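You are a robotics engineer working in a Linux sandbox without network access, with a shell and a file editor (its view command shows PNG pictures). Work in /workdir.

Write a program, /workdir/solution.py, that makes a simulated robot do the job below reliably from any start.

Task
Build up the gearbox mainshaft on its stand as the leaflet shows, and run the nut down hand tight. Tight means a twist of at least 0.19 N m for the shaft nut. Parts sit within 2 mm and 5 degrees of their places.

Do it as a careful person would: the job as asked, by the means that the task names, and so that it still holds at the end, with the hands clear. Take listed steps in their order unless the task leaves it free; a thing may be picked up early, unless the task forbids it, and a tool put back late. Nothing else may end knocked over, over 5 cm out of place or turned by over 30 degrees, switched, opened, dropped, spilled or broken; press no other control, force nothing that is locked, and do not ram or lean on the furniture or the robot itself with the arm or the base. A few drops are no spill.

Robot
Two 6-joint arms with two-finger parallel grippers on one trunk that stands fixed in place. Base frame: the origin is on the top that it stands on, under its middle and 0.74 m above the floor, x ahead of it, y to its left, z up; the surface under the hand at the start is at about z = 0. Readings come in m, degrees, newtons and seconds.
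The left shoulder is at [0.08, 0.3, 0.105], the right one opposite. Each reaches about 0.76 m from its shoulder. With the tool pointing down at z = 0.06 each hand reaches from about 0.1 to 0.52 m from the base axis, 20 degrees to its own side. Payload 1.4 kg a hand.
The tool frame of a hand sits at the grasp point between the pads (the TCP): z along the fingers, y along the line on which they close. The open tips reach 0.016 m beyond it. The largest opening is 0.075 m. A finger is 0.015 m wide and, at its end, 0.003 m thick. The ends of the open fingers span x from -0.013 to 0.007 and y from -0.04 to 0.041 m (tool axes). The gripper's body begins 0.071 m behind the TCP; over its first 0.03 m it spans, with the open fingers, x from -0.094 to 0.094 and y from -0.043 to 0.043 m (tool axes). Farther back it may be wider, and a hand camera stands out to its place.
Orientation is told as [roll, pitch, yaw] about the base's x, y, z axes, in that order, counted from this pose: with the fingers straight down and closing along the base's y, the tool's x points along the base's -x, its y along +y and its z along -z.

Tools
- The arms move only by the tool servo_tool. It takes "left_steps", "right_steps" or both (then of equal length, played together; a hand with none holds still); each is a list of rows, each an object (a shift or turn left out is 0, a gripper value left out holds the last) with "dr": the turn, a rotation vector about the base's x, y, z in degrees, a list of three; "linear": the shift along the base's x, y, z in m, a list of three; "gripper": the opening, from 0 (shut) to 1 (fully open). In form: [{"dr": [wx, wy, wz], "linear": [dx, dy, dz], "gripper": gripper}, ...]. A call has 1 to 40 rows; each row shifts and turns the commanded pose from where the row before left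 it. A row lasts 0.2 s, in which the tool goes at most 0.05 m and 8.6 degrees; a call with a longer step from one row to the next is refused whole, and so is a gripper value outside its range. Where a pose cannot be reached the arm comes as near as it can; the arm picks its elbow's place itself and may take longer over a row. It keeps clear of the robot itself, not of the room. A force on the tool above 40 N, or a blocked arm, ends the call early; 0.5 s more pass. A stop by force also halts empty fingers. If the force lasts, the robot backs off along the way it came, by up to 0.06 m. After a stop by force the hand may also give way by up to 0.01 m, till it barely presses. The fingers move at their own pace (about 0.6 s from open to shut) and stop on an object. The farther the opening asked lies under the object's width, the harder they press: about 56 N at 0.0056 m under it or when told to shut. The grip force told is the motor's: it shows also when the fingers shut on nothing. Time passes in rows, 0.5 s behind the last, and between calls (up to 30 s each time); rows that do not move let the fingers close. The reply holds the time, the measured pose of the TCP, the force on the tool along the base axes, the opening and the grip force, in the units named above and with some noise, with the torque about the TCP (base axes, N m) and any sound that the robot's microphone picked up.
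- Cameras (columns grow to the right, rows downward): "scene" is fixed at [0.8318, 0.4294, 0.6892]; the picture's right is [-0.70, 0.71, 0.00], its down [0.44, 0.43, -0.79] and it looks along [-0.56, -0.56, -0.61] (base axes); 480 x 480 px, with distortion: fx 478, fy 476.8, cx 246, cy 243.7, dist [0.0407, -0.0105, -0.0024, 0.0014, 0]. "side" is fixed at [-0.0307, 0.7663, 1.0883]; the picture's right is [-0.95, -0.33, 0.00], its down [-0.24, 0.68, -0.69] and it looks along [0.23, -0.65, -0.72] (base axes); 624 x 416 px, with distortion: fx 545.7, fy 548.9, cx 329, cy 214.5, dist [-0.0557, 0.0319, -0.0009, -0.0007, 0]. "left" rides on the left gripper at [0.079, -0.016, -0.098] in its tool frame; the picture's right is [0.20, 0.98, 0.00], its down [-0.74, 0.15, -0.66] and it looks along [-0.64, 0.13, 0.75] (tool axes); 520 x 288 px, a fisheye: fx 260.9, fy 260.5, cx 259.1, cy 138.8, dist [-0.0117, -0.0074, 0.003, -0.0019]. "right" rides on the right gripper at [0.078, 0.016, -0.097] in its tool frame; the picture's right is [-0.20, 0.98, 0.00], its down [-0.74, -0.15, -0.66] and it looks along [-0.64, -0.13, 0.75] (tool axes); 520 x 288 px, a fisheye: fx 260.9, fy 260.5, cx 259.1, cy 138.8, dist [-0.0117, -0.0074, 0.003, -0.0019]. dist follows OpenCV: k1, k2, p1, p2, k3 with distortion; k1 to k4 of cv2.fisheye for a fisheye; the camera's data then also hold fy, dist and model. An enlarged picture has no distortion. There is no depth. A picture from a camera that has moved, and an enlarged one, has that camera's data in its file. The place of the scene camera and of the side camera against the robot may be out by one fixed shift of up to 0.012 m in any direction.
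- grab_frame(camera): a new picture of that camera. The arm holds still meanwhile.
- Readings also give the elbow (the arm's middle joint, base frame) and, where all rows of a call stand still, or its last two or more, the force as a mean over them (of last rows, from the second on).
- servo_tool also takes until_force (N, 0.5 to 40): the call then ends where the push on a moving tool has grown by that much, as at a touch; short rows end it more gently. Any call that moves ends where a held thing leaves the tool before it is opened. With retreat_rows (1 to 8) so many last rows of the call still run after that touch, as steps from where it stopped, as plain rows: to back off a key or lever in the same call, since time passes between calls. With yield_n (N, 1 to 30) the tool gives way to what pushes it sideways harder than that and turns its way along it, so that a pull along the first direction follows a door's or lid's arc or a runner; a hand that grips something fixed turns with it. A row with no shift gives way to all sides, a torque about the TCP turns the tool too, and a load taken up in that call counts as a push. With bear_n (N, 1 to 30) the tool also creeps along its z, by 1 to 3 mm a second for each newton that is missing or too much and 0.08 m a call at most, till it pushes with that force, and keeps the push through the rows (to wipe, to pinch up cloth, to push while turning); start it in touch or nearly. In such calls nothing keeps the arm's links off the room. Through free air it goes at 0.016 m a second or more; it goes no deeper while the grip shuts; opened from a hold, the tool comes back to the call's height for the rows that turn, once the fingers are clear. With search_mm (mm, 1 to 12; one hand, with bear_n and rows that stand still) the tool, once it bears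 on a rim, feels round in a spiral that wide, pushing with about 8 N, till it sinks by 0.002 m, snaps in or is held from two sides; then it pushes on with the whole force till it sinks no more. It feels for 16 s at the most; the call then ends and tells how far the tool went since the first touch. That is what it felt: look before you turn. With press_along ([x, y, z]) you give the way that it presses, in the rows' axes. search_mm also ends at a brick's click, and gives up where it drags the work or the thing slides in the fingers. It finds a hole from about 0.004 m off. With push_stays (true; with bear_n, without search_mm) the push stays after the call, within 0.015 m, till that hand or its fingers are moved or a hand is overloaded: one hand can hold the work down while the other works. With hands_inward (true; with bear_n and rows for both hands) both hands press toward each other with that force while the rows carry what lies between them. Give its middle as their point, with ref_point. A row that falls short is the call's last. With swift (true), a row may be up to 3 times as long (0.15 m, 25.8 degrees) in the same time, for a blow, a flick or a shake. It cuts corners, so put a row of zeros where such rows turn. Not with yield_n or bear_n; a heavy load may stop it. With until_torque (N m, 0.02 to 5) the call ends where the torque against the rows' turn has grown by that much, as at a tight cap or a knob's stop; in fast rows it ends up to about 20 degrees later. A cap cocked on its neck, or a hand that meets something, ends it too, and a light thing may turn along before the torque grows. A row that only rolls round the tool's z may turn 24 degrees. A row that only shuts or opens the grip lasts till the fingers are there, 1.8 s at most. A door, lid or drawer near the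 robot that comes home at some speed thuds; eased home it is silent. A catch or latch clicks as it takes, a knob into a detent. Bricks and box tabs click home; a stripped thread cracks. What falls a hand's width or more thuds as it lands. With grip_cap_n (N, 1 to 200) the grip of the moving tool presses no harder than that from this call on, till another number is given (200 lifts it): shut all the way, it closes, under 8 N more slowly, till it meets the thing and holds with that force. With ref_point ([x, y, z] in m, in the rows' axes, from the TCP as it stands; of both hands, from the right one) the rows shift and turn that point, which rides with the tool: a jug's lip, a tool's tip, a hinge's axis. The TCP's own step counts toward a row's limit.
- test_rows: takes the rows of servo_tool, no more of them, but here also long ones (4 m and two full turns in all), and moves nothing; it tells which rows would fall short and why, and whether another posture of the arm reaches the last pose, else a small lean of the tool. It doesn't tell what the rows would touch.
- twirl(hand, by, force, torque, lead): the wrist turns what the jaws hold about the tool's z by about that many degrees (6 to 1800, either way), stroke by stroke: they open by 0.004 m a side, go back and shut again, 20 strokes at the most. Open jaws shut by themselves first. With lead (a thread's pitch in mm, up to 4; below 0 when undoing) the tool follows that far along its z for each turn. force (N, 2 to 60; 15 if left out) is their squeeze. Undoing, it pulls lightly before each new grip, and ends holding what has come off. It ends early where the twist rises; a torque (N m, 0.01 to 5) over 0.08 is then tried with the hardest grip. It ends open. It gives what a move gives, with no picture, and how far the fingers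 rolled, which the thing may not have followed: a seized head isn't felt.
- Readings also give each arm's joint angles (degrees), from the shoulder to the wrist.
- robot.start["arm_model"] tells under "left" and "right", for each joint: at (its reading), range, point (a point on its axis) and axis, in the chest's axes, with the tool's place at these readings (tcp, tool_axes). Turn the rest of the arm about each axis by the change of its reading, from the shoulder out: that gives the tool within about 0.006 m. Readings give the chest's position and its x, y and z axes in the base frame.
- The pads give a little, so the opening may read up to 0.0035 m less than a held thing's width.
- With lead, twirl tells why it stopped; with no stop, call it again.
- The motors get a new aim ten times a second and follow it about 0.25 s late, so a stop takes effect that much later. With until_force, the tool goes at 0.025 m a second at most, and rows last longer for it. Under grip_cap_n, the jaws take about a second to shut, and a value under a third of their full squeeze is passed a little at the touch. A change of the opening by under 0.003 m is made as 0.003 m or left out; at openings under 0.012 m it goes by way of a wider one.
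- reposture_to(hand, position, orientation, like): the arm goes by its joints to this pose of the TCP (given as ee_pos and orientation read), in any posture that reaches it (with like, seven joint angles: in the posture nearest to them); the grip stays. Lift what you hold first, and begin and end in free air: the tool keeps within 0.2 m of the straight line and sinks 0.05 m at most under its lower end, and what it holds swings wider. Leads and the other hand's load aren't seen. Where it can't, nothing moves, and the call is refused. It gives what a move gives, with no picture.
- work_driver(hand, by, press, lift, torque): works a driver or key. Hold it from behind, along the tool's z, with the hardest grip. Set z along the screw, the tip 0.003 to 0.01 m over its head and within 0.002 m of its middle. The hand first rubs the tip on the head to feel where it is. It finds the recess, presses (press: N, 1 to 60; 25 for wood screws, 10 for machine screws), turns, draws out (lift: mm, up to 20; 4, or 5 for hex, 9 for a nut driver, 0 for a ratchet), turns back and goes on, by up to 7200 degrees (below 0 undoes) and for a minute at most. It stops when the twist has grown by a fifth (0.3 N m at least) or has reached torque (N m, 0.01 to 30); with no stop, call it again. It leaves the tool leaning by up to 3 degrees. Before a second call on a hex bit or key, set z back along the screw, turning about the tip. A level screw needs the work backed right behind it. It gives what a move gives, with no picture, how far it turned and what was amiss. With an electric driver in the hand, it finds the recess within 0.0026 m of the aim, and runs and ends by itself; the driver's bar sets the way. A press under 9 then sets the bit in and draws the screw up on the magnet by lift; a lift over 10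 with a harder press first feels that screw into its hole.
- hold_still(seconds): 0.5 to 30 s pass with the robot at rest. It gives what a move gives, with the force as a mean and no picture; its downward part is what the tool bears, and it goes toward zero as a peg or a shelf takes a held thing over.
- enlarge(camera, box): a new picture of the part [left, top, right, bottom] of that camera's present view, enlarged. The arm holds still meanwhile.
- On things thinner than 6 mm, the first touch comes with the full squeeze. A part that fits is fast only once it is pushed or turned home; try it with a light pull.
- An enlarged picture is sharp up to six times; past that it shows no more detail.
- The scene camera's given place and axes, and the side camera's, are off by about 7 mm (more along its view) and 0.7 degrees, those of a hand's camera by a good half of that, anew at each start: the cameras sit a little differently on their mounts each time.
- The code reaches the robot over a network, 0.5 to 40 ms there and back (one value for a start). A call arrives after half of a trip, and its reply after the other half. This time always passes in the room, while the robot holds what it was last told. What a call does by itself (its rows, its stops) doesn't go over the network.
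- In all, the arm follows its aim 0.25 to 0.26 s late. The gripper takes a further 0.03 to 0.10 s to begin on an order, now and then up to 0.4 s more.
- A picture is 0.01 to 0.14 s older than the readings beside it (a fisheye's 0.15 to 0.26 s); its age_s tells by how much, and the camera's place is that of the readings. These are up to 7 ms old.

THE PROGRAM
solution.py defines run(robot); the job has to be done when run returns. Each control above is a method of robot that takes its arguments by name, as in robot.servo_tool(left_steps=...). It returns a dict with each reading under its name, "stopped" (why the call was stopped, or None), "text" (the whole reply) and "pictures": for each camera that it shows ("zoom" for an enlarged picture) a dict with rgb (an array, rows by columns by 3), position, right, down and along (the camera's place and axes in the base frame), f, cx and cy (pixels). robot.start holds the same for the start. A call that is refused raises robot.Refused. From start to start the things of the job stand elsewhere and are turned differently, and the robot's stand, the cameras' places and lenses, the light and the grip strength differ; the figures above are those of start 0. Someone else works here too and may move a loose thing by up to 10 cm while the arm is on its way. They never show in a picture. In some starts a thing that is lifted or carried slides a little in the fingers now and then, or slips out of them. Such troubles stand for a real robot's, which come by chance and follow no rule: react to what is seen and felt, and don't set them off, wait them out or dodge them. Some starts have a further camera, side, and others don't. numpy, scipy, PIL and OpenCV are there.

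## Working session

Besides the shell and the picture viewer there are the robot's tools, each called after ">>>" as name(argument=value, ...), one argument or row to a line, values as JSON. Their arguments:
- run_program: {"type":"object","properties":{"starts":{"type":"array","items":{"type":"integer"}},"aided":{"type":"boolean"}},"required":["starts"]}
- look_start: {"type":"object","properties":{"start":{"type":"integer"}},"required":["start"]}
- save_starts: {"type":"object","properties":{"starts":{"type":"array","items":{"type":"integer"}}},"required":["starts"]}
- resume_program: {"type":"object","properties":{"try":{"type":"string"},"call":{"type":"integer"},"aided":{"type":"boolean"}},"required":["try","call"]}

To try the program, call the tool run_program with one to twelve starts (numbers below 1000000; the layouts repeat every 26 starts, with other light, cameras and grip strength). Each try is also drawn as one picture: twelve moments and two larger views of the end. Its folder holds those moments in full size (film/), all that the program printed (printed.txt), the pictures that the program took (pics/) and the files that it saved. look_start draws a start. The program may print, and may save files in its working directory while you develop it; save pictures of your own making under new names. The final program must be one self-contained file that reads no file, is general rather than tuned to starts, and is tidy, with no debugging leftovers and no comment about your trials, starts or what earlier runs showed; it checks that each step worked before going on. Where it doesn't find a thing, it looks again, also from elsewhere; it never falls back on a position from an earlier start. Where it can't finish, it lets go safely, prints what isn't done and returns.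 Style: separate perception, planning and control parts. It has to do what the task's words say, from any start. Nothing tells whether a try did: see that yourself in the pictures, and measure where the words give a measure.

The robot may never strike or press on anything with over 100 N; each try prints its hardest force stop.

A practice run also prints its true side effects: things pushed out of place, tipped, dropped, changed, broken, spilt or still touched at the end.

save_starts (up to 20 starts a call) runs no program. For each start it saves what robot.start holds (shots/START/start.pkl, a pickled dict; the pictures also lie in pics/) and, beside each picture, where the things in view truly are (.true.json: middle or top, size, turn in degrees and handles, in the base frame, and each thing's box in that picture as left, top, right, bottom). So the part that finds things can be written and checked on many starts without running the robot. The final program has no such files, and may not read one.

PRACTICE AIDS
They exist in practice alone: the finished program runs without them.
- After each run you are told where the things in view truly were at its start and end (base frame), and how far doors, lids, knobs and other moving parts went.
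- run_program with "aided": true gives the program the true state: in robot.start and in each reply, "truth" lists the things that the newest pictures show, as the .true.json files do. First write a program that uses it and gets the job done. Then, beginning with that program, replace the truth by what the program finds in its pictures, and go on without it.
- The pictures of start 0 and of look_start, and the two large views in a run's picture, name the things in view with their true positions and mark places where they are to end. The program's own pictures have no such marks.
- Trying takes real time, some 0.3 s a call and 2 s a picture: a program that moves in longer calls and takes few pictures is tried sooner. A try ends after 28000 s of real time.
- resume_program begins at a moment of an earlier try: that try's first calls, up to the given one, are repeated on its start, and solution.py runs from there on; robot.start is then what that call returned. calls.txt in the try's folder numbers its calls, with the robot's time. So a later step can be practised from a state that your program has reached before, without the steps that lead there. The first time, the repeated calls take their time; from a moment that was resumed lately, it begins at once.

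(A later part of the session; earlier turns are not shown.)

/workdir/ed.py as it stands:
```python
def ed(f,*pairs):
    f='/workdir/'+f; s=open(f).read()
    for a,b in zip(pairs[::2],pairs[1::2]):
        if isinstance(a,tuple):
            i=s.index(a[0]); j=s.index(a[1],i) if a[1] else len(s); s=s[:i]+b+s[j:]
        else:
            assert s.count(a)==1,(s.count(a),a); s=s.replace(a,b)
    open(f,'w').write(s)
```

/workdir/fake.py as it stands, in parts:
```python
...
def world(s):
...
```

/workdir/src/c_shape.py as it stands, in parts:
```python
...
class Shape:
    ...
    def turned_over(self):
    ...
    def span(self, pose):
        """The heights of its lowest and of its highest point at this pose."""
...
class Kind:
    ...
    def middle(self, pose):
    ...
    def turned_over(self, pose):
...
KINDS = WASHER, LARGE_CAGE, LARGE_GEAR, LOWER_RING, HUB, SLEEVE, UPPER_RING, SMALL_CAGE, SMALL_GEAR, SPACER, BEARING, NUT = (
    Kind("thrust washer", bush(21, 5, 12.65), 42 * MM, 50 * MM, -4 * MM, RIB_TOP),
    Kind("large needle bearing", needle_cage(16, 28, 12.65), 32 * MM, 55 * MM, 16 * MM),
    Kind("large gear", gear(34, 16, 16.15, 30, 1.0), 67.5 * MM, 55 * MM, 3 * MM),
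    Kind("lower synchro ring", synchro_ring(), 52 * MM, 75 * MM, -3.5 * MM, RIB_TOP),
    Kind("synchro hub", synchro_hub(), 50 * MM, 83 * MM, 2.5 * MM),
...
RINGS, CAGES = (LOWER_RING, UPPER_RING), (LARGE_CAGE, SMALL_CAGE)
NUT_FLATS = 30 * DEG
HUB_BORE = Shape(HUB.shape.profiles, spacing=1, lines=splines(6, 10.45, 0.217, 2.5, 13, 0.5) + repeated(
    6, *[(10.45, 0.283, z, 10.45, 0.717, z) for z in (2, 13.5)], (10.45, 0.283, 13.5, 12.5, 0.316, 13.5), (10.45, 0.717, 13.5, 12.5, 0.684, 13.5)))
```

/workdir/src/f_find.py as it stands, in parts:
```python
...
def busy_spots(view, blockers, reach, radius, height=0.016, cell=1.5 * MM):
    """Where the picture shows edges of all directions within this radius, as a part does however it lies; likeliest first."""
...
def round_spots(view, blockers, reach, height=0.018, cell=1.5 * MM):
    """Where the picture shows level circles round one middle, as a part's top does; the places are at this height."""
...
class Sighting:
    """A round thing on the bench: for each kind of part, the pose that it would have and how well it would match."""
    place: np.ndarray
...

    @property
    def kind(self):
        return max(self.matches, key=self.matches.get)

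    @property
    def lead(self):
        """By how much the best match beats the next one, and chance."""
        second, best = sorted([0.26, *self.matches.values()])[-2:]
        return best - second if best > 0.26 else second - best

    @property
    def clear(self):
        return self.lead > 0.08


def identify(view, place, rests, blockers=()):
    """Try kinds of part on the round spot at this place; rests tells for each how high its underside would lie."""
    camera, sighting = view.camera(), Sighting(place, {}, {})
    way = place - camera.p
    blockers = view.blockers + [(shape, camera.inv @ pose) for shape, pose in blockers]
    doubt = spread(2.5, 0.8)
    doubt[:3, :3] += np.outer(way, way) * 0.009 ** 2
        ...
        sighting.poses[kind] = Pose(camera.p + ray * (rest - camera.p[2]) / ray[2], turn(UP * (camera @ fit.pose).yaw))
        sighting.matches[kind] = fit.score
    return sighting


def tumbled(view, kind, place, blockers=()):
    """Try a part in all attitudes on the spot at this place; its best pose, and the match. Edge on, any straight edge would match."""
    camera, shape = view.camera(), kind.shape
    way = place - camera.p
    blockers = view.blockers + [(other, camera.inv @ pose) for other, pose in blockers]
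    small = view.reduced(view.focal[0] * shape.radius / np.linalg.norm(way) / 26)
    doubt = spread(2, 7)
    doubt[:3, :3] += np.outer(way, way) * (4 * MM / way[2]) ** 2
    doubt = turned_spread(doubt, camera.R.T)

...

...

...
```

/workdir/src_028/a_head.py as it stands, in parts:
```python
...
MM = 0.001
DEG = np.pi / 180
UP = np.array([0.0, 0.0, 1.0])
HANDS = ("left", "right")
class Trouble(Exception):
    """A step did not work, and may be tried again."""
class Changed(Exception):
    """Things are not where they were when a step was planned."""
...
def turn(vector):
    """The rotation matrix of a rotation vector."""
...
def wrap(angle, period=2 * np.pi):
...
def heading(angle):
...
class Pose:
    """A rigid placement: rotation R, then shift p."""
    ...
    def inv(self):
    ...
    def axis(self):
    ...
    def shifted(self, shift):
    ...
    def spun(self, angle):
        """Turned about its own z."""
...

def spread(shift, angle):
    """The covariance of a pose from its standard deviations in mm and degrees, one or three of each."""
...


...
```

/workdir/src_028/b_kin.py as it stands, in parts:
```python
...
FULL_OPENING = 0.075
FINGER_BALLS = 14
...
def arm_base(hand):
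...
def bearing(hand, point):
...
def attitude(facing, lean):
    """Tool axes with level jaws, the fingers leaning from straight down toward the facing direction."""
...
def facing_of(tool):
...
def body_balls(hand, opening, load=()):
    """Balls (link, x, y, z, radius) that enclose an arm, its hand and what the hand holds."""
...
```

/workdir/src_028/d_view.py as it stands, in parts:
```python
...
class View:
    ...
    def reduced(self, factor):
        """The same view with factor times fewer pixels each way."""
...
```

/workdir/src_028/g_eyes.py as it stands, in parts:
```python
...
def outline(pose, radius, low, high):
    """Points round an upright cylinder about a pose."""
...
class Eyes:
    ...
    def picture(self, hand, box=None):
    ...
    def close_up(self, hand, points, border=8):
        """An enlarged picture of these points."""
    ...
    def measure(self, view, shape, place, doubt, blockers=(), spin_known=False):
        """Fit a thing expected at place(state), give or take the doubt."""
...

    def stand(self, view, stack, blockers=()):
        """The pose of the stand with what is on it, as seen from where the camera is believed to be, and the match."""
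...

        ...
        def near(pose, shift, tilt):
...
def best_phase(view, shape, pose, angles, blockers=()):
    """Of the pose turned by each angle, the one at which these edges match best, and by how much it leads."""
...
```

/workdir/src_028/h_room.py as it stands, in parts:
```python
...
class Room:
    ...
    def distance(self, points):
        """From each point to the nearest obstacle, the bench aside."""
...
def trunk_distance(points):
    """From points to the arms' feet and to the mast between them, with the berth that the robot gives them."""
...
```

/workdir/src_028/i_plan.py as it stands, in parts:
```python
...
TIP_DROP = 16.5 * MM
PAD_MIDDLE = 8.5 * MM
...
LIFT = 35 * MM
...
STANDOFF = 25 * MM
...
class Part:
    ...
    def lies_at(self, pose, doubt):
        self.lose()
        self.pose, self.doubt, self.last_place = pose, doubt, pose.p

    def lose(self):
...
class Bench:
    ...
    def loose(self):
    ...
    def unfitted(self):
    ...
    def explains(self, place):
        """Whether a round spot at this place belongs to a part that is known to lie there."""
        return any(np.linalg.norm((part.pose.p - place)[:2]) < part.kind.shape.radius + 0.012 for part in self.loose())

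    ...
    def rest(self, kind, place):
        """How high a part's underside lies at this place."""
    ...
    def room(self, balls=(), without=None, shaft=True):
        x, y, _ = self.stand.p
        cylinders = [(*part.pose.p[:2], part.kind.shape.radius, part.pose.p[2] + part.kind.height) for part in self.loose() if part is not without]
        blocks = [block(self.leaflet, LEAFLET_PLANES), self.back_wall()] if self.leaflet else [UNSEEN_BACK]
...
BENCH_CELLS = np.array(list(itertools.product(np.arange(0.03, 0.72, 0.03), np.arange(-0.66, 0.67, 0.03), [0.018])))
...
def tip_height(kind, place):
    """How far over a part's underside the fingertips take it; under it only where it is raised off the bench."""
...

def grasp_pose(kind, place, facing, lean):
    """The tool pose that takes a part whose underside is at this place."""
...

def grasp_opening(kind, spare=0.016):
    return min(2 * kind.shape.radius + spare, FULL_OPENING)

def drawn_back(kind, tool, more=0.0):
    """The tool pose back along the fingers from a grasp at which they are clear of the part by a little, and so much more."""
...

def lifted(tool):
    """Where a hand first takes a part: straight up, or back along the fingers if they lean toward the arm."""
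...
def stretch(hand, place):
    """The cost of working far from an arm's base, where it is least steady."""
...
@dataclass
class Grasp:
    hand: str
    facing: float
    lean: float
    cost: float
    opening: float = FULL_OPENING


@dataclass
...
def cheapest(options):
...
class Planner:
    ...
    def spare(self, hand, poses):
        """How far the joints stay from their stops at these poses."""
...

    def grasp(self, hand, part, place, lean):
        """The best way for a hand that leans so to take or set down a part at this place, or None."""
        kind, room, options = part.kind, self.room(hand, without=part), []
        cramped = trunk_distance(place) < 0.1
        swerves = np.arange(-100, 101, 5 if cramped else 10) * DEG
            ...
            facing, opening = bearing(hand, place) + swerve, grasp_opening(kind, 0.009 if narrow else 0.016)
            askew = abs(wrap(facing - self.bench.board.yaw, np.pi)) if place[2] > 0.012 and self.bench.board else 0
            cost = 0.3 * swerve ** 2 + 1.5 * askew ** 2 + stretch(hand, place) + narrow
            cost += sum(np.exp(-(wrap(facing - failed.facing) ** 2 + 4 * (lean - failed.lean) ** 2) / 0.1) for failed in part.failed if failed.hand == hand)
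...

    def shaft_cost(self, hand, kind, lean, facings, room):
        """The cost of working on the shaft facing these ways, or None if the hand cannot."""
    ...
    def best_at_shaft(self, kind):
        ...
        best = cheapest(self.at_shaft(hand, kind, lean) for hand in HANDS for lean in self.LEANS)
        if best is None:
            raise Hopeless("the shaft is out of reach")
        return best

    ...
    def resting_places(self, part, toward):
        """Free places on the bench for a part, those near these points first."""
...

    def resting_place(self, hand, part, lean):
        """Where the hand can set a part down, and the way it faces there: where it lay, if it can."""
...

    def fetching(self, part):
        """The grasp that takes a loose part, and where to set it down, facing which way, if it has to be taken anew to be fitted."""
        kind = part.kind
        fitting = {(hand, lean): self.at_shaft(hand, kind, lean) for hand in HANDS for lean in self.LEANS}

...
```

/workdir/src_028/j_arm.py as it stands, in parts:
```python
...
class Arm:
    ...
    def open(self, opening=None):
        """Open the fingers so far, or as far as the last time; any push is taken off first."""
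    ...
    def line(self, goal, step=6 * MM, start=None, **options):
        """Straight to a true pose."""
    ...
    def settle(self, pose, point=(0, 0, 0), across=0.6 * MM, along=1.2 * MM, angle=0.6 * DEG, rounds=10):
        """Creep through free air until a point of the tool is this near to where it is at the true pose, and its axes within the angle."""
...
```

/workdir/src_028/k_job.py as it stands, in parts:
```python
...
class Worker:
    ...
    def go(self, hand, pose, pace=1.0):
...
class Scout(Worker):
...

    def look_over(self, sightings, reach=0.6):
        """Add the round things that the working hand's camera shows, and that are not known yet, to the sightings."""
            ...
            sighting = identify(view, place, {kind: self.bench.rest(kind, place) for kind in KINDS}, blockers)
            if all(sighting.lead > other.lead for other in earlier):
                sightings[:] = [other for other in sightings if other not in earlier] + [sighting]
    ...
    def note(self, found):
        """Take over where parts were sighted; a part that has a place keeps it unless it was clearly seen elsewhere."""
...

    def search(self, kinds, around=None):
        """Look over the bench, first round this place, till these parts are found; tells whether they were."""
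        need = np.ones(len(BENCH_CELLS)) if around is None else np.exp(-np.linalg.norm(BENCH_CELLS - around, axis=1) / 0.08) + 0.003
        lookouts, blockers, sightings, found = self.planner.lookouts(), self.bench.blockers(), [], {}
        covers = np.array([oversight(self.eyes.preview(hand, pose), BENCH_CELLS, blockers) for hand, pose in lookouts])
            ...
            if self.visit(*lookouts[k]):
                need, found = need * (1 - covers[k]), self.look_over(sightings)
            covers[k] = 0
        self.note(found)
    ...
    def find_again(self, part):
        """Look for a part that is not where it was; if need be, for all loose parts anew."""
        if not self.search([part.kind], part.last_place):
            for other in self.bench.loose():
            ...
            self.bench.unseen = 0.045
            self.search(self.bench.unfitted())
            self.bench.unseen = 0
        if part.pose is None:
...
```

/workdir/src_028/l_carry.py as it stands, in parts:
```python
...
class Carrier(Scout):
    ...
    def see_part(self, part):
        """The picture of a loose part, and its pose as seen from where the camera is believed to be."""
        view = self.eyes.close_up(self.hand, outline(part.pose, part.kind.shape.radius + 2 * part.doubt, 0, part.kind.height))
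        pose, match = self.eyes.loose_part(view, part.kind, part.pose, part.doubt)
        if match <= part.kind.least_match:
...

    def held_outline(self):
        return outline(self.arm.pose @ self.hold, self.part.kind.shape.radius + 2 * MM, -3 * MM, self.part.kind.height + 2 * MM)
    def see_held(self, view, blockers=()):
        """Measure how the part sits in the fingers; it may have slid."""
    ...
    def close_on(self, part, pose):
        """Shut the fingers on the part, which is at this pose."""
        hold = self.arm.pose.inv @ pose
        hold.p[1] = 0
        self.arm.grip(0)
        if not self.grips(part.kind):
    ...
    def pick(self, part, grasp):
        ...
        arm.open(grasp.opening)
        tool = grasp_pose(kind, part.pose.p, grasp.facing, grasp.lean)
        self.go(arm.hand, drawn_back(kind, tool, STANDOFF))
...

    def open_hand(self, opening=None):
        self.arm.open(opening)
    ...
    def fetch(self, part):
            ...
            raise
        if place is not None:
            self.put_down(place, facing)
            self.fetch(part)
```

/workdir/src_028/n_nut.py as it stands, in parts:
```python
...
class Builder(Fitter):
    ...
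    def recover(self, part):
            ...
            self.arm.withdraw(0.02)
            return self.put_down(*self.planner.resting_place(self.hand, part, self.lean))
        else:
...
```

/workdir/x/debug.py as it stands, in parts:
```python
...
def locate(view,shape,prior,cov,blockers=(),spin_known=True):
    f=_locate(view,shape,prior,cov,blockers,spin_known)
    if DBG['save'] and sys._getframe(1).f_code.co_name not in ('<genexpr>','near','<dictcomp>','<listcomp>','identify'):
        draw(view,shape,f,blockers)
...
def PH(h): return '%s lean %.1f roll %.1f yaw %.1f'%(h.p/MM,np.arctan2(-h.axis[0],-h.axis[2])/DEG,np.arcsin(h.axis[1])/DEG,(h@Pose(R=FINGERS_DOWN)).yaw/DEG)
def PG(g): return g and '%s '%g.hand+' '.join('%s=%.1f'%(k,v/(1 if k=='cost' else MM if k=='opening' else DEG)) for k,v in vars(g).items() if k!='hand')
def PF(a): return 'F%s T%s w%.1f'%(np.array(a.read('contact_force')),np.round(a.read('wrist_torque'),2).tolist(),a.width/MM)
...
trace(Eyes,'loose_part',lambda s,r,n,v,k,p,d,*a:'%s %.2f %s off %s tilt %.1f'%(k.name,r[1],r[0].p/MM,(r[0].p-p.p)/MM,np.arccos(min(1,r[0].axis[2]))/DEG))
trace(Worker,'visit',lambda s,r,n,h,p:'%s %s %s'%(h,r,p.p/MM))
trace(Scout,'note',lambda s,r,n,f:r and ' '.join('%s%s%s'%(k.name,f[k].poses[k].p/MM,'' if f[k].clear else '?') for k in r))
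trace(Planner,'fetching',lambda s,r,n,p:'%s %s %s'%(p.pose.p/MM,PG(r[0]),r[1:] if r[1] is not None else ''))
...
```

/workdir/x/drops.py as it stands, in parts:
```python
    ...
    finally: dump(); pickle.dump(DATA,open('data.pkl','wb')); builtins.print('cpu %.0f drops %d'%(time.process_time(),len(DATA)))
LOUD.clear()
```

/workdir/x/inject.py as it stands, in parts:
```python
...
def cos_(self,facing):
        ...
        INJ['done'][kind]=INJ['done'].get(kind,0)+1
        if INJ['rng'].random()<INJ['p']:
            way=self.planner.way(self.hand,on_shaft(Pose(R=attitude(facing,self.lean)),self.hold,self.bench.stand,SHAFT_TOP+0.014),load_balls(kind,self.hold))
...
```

```bash
cd /workdir && cat > e4.py <<'E'
from ed import ed
ed('src/f_find.py',
'''    doubt[:3, :3] += np.outer(way, way) * (4 * MM / way[2]) ** 2
    doubt = turned''','''    doubt[:3, :3] += np.outer(way, way) * (7 * MM / way[2]) ** 2
    doubt = turned''',
'''def identify(view, place, rests, blockers=()):
    """Try kinds of part on the round spot at this place; rests tells for each how high its underside would lie."""
    camera, sighting = view.camera(), Sighting(place, {}, {})
    way = place - camera.p
    blockers = view.blockers + [(shape, camera.inv @ pose) for shape, pose in blockers]
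''','''def identify(view, place, rests, blockers=(), stray=None):
    """Try kinds of part on the spot at this place; rests tells for each how high its underside would lie. A stray may lie anyhow."""
    camera, sighting = view.camera(), Sighting(place, {}, {})
    way = place - camera.p
    blockers = view.blockers + [(shape, camera.inv @ pose) for shape, pose in blockers]
''',
'''        sighting.matches[kind] = fit.score
    return sighting''','''        sighting.matches[kind] = fit.score
    if stray:
        pose, match = tumbled(view, stray, place, blockers)
        if match > sighting.matches[stray] + (-0.03 if tilt_of(pose) > 4 * DEG else 0.06):
            sighting.poses[stray], sighting.matches[stray] = pose, match
    return sighting''',
'''def tumbled(view, kind, place, blockers=()):''','''def tumbled(view, kind, place, blockers):''',
'''    blockers = view.blockers + [(other, camera.inv @ pose) for other, pose in blockers]
    small = view.reduced(view.focal[0] * shape''','''    small = view.reduced(view.focal[0] * shape''',
'''"""A round thing on the bench:''','''"""A thing on the bench:''')
ed('src/a_head.py','''def spread(shift''','''def tilt_of(pose):
    return np.arccos(np.clip(pose.axis[2], -1, 1))


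def spread(shift''')
ed('src/g_eyes.py','''    def stand(self, view, stack''','''    def askew_part(self, view, kind, pose, doubt):
        """The same for a part that does not lie flat."""
        fit = self.measure(view, kind.shape, lambda x: pose, spread(max(doubt / MM, 2.5), 3))
        return view.camera() @ fit.pose, fit.score

    def stand(self, view, stack''')
ed('src/i_plan.py',
'''        self.pose, self.doubt, self.last_place = pose, doubt, pose.p
''','''        self.pose, self.doubt = pose, doubt
        self.last_place = self.kind.middle(pose) * (1, 1, 0) if self.askew else pose.p
''',
'''    @property
    def home(self):''','''    @property
    def askew(self):
        """Whether it has fallen so that it does not lie flat, the right way up, on the bench or on the board."""
        return tilt_of(self.pose) > 1e-4

    @property
    def cylinder(self):
        """The upright cylinder (x, y, radius, top) that holds it."""
        shape = self.kind.shape
        return *self.last_place[:2], np.hypot(shape.radius, shape.height / 2 * np.sin(tilt_of(self.pose))), shape.span(self.pose)[1]

    @property
    def home(self):''',
'''        """Whether a round spot at this place belongs to a part that is known to lie there."""
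        return any(np.linalg.norm((part.pose.p - place)[:2]) < part''','''        """Whether a spot at this place belongs to a part that is known to lie there."""
        return any(np.linalg.norm((part.last_place - place)[:2]) < part''',
'''[(*part.pose.p[:2], part.kind.shape.radius, part.pose.p[2] + part.kind.height) for part in self.loose() if part is not without]''',
'''[part.cylinder for part in self.loose() if part is not without]''',
('def grasp_pose','def grasp_opening'),'''def pinch_pose(point, facing, lean):
    """The tool pose with the pads on both sides of this point, and the fingertips level with it."""
    return Pose(point + UP * TIP_DROP - heading(facing) * PAD_MIDDLE * np.sin(lean), attitude(facing, lean))


def grasp_pose(kind, place, facing, lean):
    """The tool pose that takes a part whose underside is at this place."""
    return pinch_pose(place + UP * tip_height(kind, place), facing, lean)


def taking_pose(kind, pose, grasp):
    """The tool pose that takes a part at this pose, as near as may be to a planned grasp."""
    facing = grasp.facing
    if grasp.depth is None:
        return grasp_pose(kind, pose.p, facing + (kind is NUT) * wrap(pose.yaw + NUT_FLATS - facing, 60 * DEG), grasp.lean)
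    if abs(pose.axis[2]) < 0.8:
        facing += wrap(np.arctan2(pose.axis[1], pose.axis[0]) - facing, np.pi)
    waist = pose(UP * kind.shape.waist)
    return pinch_pose(waist - UP * min(grasp.depth, waist[2] - 0.5 * MM), facing, grasp.lean)


def lean_of(hold):
    """How far a hand leans when the part in it is level."""
    return np.arctan2(-hold.axis[0], -hold.axis[2])


def righted_hold(kind, hold):
    """The hold, taken the way up that is nearer if either will do."""
    return kind.turned_over(hold) if kind.reversible and abs(lean_of(hold) - 10 * DEG) > np.pi / 2 else hold


def release_lean(kind, lean):
    """How a hand leans to set down a part that is level at this lean: so if it can, else near enough for the part to tip flat."""
    tipping = (25 if kind in CAGES else 55) * DEG
    return lean - np.clip(lean - np.clip(lean, -35 * DEG, 40 * DEG), -tipping, tipping)


def release_pose(hand, kind, hold, place, facing):
    """The tool pose that sets a held part down at this place, or brings it as low as the hand's body allows."""
    tool = Pose(R=attitude(facing, release_lean(kind, lean_of(hold))))
    body = np.array([ball[1:] for ball in body_balls(hand, kind.width)[FINGER_BALLS:] if ball[0] == 6])
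    lowest = min(kind.shape.span(tool @ hold)[0], (tool(body[:, :3])[:, 2] - body[:, 3]).min() - 6 * MM + place[2])
    return tool.shifted(place - kind.middle(tool @ hold) * (1, 1, 0) - UP * lowest)


''',
('def drawn_back','def lifted'),'''def drawn_back(tool, top, more=0.0):
    """The tool pose back along the fingers from a grasp at which they are a little over this height, and so much more."""
    return tool.shifted(-tool.axis * ((top + TIP_DROP - tool.p[2] + 4 * MM) / -tool.axis[2] + more))


''',
'''class Grasp:
    hand: str''','''class Grasp:
    """How a hand takes a part; depth tells how far under its waist the fingertips go if it lies askew."""
    hand: str''',
'''    opening: float = FULL_OPENING
''','''    opening: float = FULL_OPENING
    depth: float = None
''',
'''    def grasp(self, hand, part, place, lean):''','''    def closeness(self, hand, poses, room, opening):
        """The cost of how near a hand at these poses comes to things, to the robot and to its stops, or None if too near."""
        gaps = self.gaps(hand, poses, room, opening)
        if not gaps or gaps[0] < -2 * MM or gaps[1] < 4 * MM or gaps[2] < MM:
            return None
        shares = np.array([*gaps, self.spare(hand, poses)]) / (0.008, 0.025, 0.018, 15 * DEG)
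        return np.maximum(0, 1 - shares) ** 2 @ (2, 3, 12, 2)

    def rated(self, grasp, tool, top, room):
        """The grasp with the cost of taking a part of this height at this pose of the tool added, or None."""
        cost = self.closeness(grasp.hand, [tool, drawn_back(tool, top), drawn_back(tool, top, STANDOFF), lifted(tool)], room, grasp.opening)
        return None if cost is None else replace(grasp, cost=grasp.cost + cost)

    def grasp(self, hand, part, place, lean):''',
('''            cost = 0.3 * swerve ** 2 + 1.5 * askew''','''    def shaft_cost'''),'''            cost = 0.3 * swerve ** 2 + 1.5 * across ** 2 + stretch(hand, place) + narrow + part.dislike(hand, facing, lean)
            if across < 50 * DEG and (best is None or cost < best.cost):
                tool = grasp_pose(kind, place, facing, lean)
                best = cheapest([best, self.rated(Grasp(hand, facing, lean, cost, opening), tool, place[2] + kind.height, room)])
        return best

''',
'''kind, room, options = part.kind, self.room(hand, without=part), []
        cramped''','''kind, room, best = part.kind, self.room(hand, without=part), None
        cramped''',
'''            askew = abs(wrap(facing''','''            across = abs(wrap(facing''',
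'''    @property
    def askew(self):''','''    def dislike(self, hand, facing, lean):
        """The cost of a grasp for being like those that have failed."""
        return sum(np.exp(-(wrap(facing - grasp.facing) ** 2 + 4 * (lean - grasp.lean) ** 2) / 0.1) for grasp in self.failed if grasp.hand == hand)

    @property
    def askew(self):''',
('''    def resting_place(self''','''    def fetching'''),'''    def resting_place(self, hand, part, hold):
        """Where the hand can set a part down, and the way it faces there: where it lay, if it can."""
        kind, lean, room = part.kind, lean_of(hold), self.room(hand, without=part)
        level, back = release_lean(kind, lean) == lean, part.last_place
        if level and (back[2] > 0.012 or room.distance(back + UP * 3 * MM) > kind.shape.radius + 8 * MM):
            grasp = self.grasp(hand, part, back, lean)
            if grasp:
                return back, grasp.facing
        options = []
        for rank, place in enumerate(self.resting_places(part, [arm_base(hand)])):
            for swerve in np.arange(-75, 76, 25) * DEG:
                tool = release_pose(hand, kind, hold, place, bearing(hand, place) + swerve)
                cost = self.closeness(hand, [tool, tool.shifted(UP * LIFT), tool.shifted(-tool.axis * 0.05)], room, grasp_opening(kind))
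                options += [(cost + 0.3 * swerve ** 2 + 0.05 * rank, place, facing_of(tool))] if cost is not None else []
        if not options:
            raise Trouble(f"there is no place for the {kind.name}")
        return min(options, key=lambda option: option[0])[1:]

    def righting(self, part):
        """The grasp that takes a part which lies askew or hemmed in, and where to set it down, facing which way."""
        kind, pose, place, options = part.kind, part.pose, part.last_place, []
        uphill = np.arctan2(pose.axis[1], pose.axis[0])
        for hand, facing, lean in itertools.product(HANDS, uphill + np.arange(36) * 10 * DEG, np.arange(-40, 41, 5) * DEG):
            hold = righted_hold(kind, Pose(R=attitude(facing, lean)).inv @ pose)
            swerve, release = wrap(facing - bearing(hand, place)), release_lean(kind, lean_of(hold))
            if abs(hold.axis[1]) < 0.13 and abs(swerve) < 110 * DEG and abs(release) < np.pi / 2:
                cost = 0.3 * swerve ** 2 + 50 * hold.axis[1] ** 2 + (lean - 20 * DEG) ** 2 + stretch(hand, place) + part.dislike(hand, facing, lean)
                cost += 2 * abs(lean_of(hold) - release) + 8 * max(0, abs(release) - 40 * DEG)
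                options += [Grasp(hand, facing, lean, cost + narrow + 250 * (7 * MM - depth), grasp_opening(kind, 0.009 if narrow else 0.016), depth)
                            for narrow in (False, True) for depth in np.array([7, 4, 2]) * MM]
        rooms, best = {hand: self.room(hand, without=part) for hand in HANDS}, None
        for grasp in sorted(options, key=lambda grasp: grasp.cost):
            if best and best[0].cost < grasp.cost:
                break
            tool = taking_pose(kind, pose, grasp)
            grasp = self.rated(grasp, tool, kind.shape.span(pose)[1], rooms[grasp.hand])
            if grasp and (best is None or grasp.cost < best[0].cost - 0.2):
                with suppress(Trouble):
                    best = grasp, *self.resting_place(grasp.hand, part, righted_hold(kind, tool.inv @ pose))
        if best is None:
            raise Trouble(f"the {kind.name} cannot be reached")
        return best

''',
'''        kind = part.kind
        fitting = {''','''        if part.askew:
            return self.righting(part)
        kind = part.kind
        fitting = {''',
'''        if best is None:
            raise Trouble(f"the {kind.name} cannot be reached")
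        return best, *plan''','''        return (best, *plan) if best else self.righting(part)''')
ed('src/k_job.py',
('''    def look_over''','''            if all(sighting.lead'''),'''    def look_over(self, sightings, reach=0.6, stray=None):
        """Add the things that the working hand's camera shows, and that are not known yet, to the sightings: those that lie
        flat, and those that may be a stray part lying anyhow."""
        view, blockers = self.eyes.picture(self.hand), self.bench.blockers()
        places, kinds, size = round_spots(view, blockers, reach), list(KINDS), (0.04, -0.025, 0.015)
        if stray:
            known = [(part.kind.shape, part.pose) for part in self.bench.loose()]
            busy = [place for place in busy_spots(view, blockers + known, 0.42, stray.kind.shape.radius) if not self.bench.explains(place)]
            places += sorted(busy[:8], key=lambda place: np.linalg.norm(place - stray.last_place))[:3]
            kinds = [kind for kind in KINDS if kind is stray.kind or not (kind in RINGS and stray.kind in RINGS)]
            size = (0.042, -0.025, max(2 * stray.kind.shape.radius - 0.012, 0.015))
        for place in places:
            earlier = [other for other in sightings if np.linalg.norm(other.place - place) < 0.035]
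            if self.bench.explains(place) or any(other.clear for other in earlier):
                continue
            view = self.eyes.close_up(self.hand, outline(Pose(place), *size), 4)
            sighting = identify(view, place, {kind: self.bench.rest(kind, place) for kind in kinds}, blockers, stray and stray.kind)
''',
'''    def search(self, kinds, around=None):
        """Look over the bench, first round this place, till these parts are found; tells whether they were."""
        need = np.ones(len(BENCH_CELLS)) if around is None else np.exp(-np.linalg.norm(BENCH_CELLS - around, axis=1) / 0.08) + 0.003
''','''    def search(self, kinds, stray=None):
        """Look over the bench, first round where a stray part was last, till these parts are found; tells whether they were."""
        need = np.exp(-np.linalg.norm(BENCH_CELLS - stray.last_place, axis=1) / 0.08) + 0.003 if stray else np.ones(len(BENCH_CELLS))
''',
'''self.look_over(sightings)
''','''self.look_over(sightings, stray=stray)
''',
'''        if not self.search([part.kind], part.last_place):''','''        stray = part if part.last_place is not None else None
        if not self.search([part.kind], stray):''',
'''            self.search(self.bench.unfitted())
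''','''            self.search(self.bench.unfitted(), stray)
''')
ed('src/l_carry.py',
('''        pose, match = self.eyes.loose_part''','''    def held_outline'''),'''        pose, match = (self.eyes.askew_part if part.askew else self.eyes.loose_part)(view, part.kind, part.pose, part.doubt)
        if match <= part.kind.least_match:
            part.lose()
            raise Trouble(f"the {part.kind.name} is not where it was")
        part.lies_at(pose if part.askew else Pose((*pose.p[:2], part.pose.p[2]), turn(UP * pose.yaw)), 1.5 * MM)
        return view, pose

''',
'''        hold = self.arm.pose.inv @ pose
        hold.p[1] = 0
''','''        hold = righted_hold(part.kind, self.arm.pose.inv @ pose)
        hold.p[1] -= hold(UP * part.kind.shape.waist)[1]
''',
('''        tool = grasp_pose(kind, part.pose.p, grasp.facing''','''    def open_hand'''),'''        top = kind.shape.span(part.pose)[1]
        self.go(arm.hand, drawn_back(taking_pose(kind, part.pose, grasp), top, STANDOFF))
        if self.note(self.look_over([], 0.3)):
            raise Changed("a part has been moved")
        view, first = self.see_part(part)
        if kind is HUB:
            first = best_phase(view, HUB_BORE, first, np.array([0, 20, 40]) * DEG)[0]
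        arm.line(drawn_back(taking_pose(kind, first, grasp), top, 3 * MM), free=True)
        _, pose = self.see_part(part)
        tool = taking_pose(kind, pose, replace(grasp, facing=facing_of(arm.pose)) if kind is NUT else grasp)
        arm.settle(drawn_back(tool, top), across=1.2 * MM, along=2 * MM, angle=DEG)
        arm.line(tool.shifted(UP * 1.5 * MM), 4 * MM, free=True)
        arm.settle(tool, (0, 0, PAD_MIDDLE), 0.9 * MM, 0.7 * MM, 0.7 * DEG)
        if kind is HUB:
            pose = pose.spun(np.round((pose.inv @ first).yaw / (20 * DEG)) * 20 * DEG)
        self.close_on(part, pose)
        arm.line(lifted(arm.pose), free=True)

    def put_down(self, place, facing):
        arm, part = self.arm, self.part
        self.go(arm.hand, release_pose(arm.hand, part.kind, self.hold, place, facing).shifted(UP * LIFT), 0.6)
        with suppress(Trouble):
            self.see_held(self.eyes.close_up(arm.hand, self.held_outline()))
        tool = release_pose(arm.hand, part.kind, self.hold, place, facing)
        arm.line(tool.shifted(UP * 8 * MM), 4 * MM, free=True)
        arm.settle(tool.shifted(UP * 4 * MM), self.hold.p, 3 * MM, 2 * MM, 1.5 * DEG)
        arm.line(arm.pose.shifted(-UP * 7 * MM), 2 * MM)
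        part.lies_at(Pose((*(arm.pose @ self.hold).p[:2], place[2])), 5 * MM)
        self.open_hand()
        arm.line(arm.pose.shifted(-arm.pose.axis * 0.05 + UP * 0.01), free=True)
        self.see_part(part)

    @property
    def lean(self):
        return lean_of(self.hold)

''',
'''        if place is not None:
            self.put_down(place, facing)
            self.fetch(part)''','''        if place is None:
            self.see_held(self.eyes.close_up(self.hand, self.held_outline()))
        else:
            self.put_down(place, facing)
            self.fetch(part)''')
ed('src/n_nut.py','resting_place(self.hand, part, self.lean)','resting_place(self.hand, part, self.hold)')
ed('x/debug.py',"trace(Worker,'visit'","trace(Eyes,'askew_part',lambda s,r,n,v,k,p,d:'%s %.2f %s off %s axis %s low %.1f'%(k.name,r[1],k.middle(r[0])/MM,(k.middle(r[0])-k.middle(p))/MM,r[0].axis*100,k.shape.span(r[0])[0]/MM))\ntrace(Carrier,'put_down',None,lambda s,p,f:'%s facing %.0f lean %.0f -> %.0f'%(p/MM,f/DEG,s.lean/DEG,release_lean(s.part.kind,s.lean)/DEG))\ntrace(Worker,'visit'",
"'%s%s%s'%(k.name,f[k].poses[k].p/MM,","'%s%s tilt %.0f %.2f%s'%(k.name,f[k].poses[k].p/MM,tilt_of(f[k].poses[k])/DEG,f[k].matches[k],",
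"MM if k=='opening' else DEG)) for k,v in vars(g).items() if k!='hand')","MM if k in('opening','depth') else DEG)) for k,v in vars(g).items() if k!='hand' and v is not None)",
"'<listcomp>','identify')","'<listcomp>','identify','tumbled')")
E
python3 e4.py && python3 build.py x/debug.py && cat > t51.py <<'E'
from fake import *
import time
rng=np.random.default_rng(1)
for s in range(0,26,2):
    B,PL=world(s); row=[]
    for kind,tilt in ((LARGE_CAGE,90),(SMALL_CAGE,90),(WASHER,14),(UPPER_RING,14),(LOWER_RING,180),(LARGE_GEAR,180),(SLEEVE,90)):
        part=B.parts[kind]; old=part.pose
        if old is None: continue
        if tilt==14:
            side=rng.choice([-1,1]); m=B.board((rng.uniform(-.1,.1),side*(.033+(kind.shape.radius-.008)),0)); up=B.board.yaw+side*np.pi/2
        else:
            for _ in range(100):
                m=old.p*(1,1,0)+(B.stand.p-old.p)*(1,1,0)*rng.uniform(0,.6)+np.r_[rng.normal(0,.03,2),0]
                if B.room(without=part).distance(m+UP*.003)>kind.shape.radius+.003 and trunk_distance(m)>.03: break
            up=rng.uniform(0,7)
        P=Pose(R=turn(UP*up)@turn((0,(tilt-.1)*DEG,0))); P=P.shifted(m-kind.middle(P)*(1,1,0)-UP*kind.shape.span(P)[0]); part.lies_at(P,.005)
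        t=time.time()
        try:
            g,pl,f=PL.fetching(part); h=righted_hold(kind,taking_pose(kind,P,g).inv@P); tool=release_pose(g.hand,kind,h,pl,f)
            row.append('%s %s l%.0f>%.0f/%.0f d%.0f c%.1f z%.0f %.0fs'%(kind.name[:7],g.hand[0],g.lean/DEG,release_lean(kind,lean_of(h))/DEG,lean_of(h)/DEG,g.depth/MM,g.cost,kind.shape.span(tool@h)[0]/MM,time.time()-t))
        except Trouble: row.append('%s NONE %s %.0fs'%(kind.name[:7],np.round(m[:2],2),time.time()-t))
        part.lies_at(old,.005)
    print(s,' | '.join(row))
E
OMP_NUM_THREADS=1 timeout 550 python3 t51.py
```

```text
2738 lines
0 large n r l30>-35/-60 d7 c1.4 z0 0s | small n r l-5>60/85 d7 c4.4 z26 2s | thrust  l l5>19/19 d7 c0.3 z-0 0s | upper s r l20>34/34 d7 c0.2 z0 0s | lower s NONE [ 0.19 -0.17] 8s | large g NONE [0.45 0.18] 8s | selecto l l40>-35/-50 d7 c1.3 z0 0s
2 large n r l40>-35/-50 d7 c1.2 z0 0s | small n r l35>-35/-55 d7 c0.9 z0 0s | thrust  l l-10>-24/-24 d7 c4.2 z0 3s | upper s l l15>29/29 d7 c0.3 z0 0s | lower s NONE [ 0.18 -0.07] 10s | large g NONE [ 0.36 -0.05] 12s | selecto l l40>-35/-50 d7 c1.2 z0 0s
4 large n r l40>-35/-50 d2 c5.3 z0 0s | small n r l40>-35/-50 d7 c0.8 z0 0s | thrust  l l25>11/11 d7 c0.8 z0 0s | upper s l l15>1/1 d7 c0.3 z0 0s | lower s l l-40>85/140 d7 c11.6 z85 7s | large g NONE [0.1  0.05] 6s | selecto l l40>-35/-50 d7 c0.6 z0 0s
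6 large n r l40>-35/-50 d7 c0.8 z0 0s | small n r l20>-45/-70 d7 c4.6 z0 0s | thrust  l l20>6/6 d7 c1.0 z-0 0s | upper s l l0>-14/-14 d7 c0.5 z-0 1s | lower s NONE [0.3  0.03] 11s | large g NONE [ 0.19 -0.11] 11s | selecto l l40>-35/-50 d7 c1.2 z0 0s
8 large n r l-25>40/65 d7 c2.5 z0 0s | small n l l40>-35/-50 d7 c1.6 z0 0s | thrust  l l25>11/11 d7 c1.0 z0 0s | upper s l l20>6/6 d7 c0.5 z-0 0s | lower s r l-40>85/140 d7 c11.0 z85 8s | large g NONE [0.4  0.12] 9s | selecto l l40>-35/-50 d7 c1.8 z-0 0s
10 large n r l40>-35/-50 d7 c0.9 z-0 0s | small n l l35>-35/-55 d7 c1.0 z0 0s | thrust  l l5>19/19 d7 c0.3 z-0 0s | upper s l l20>34/34 d7 c0.3 z0 0s | lower s NONE [0.24 0.04] 7s | large g NONE [0.38 0.22] 8s | selecto l l40>-35/-50 d7 c1.1 z-0 0s
12 large n r l-20>45/70 d2 c6.2 z-0 1s | small n r l35>-35/-55 d7 c1.6 z0 0s | thrust  l l5>19/19 d7 c0.5 z0 0s | upper s l l20>34/34 d7 c0.2 z-0 0s | lower s NONE [ 0.21 -0.1 ] 9s | large g l l-40>85/140 d7 c11.6 z73 7s | selecto r l40>-35/-50 d7 c1.6 z0 0s
14 large n l l25>-40/-65 d7 c1.7 z0 0s | small n r l30>-35/-60 d7 c3.4 z0 0s | thrust  l l5>19/19 d7 c0.4 z-0 0s | upper s l l20>6/6 d7 c0.5 z-0 0s | lower s r l-40>85/140 d2 c15.1 z87 8s | large g r l-40>85/140 d7 c10.6 z74 3s | selecto l l40>-35/-50 d7 c1.1 z-0 0s
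16 large n r l40>-35/-50 d7 c0.9 z0 0s | small n r l25>-40/-65 d7 c1.9 z0 0s | thrust  l l25>11/11 d7 c1.1 z-0 1s | upper s l l20>34/34 d7 c0.4 z-0 0s | lower s r l-35>90/145 d7 c11.7 z95 8s | large g r l-40>85/140 d7 c11.8 z73 7s | selecto l l40>-35/-50 d7 c0.7 z0 0s
18 large n r l0>65/90 d7 c7.0 z37 0s | small n r l35>-35/-55 d7 c1.1 z0 0s | thrust  l l30>40/44 d7 c1.7 z-0 1s | upper s r l20>34/34 d7 c0.3 z-0 0s | lower s NONE [ 0.24 -0.03] 10s | large g r l-40>85/140 d7 c10.5 z73 4s | selecto l l40>-35/-50 d7 c1.3 z0 0s
20 large n r l40>-35/-50 d7 c0.7 z0 0s | small n l l35>-35/-55 d7 c3.9 z-0 0s | thrust  r l25>11/11 d7 c1.0 z0 0s | upper s l l20>34/34 d7 c0.4 z-0 0s | lower s r l-35>90/145 d7 c12.7 z95 11s | large g r l-40>85/140 d7 c10.6 z74 2s | selecto l l40>-35/-50 d7 c1.6 z0 0s
22 large n r l40>-35/-50 d7 c0.7 z0 0s | small n l l30>-35/-60 d7 c1.9 z0 0s | thrust  l l5>19/19 d7 c0.4 z-0 0s | upper s l l20>34/34 d7 c0.1 z-0 0s | lower s NONE [0.31 0.06] 9s | large g NONE [ 0.33 -0.24] 6s | selecto l l40>-35/-50 d7 c1.4 z0 0s
24 large n r l25>-40/-65 d7 c1.4 z-0 0s | small n r l40>-35/-50 d7 c0.8 z0 0s | thrust  l l5>19/19 d7 c0.4 z-0 0s | upper s l l20>34/34 d7 c0.2 z-0 0s | lower s NONE [ 0.29 -0.01] 4s | large g r l-35>90/145 d2 c13.8 z87 8s | selecto l l40>-35/-50 d7 c0.8 z-0 0s
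```

```bash
cd /workdir && python3 - <<'E'
from ed import ed
ed('src/i_plan.py','abs(release) < np.pi / 2:','abs(release) < 61 * DEG:')
ed('x/inject.py',"if INJ['rng'].random()<INJ['p']:","if INJ['rng'].random()<(1 if kind in (*CAGES,*RINGS,WASHER) else .2):")
open('x/inject.py','a').write("LOUD.clear()\n_print=print\ndef print(*a):\n    _print(*a)\n    if 'injected' not in a[0]: builtins.print('#%d'%DBG['n'],*a)\n")
E
python3 build.py x/debug.py x/inject.py
```

```text
2766 lines
```

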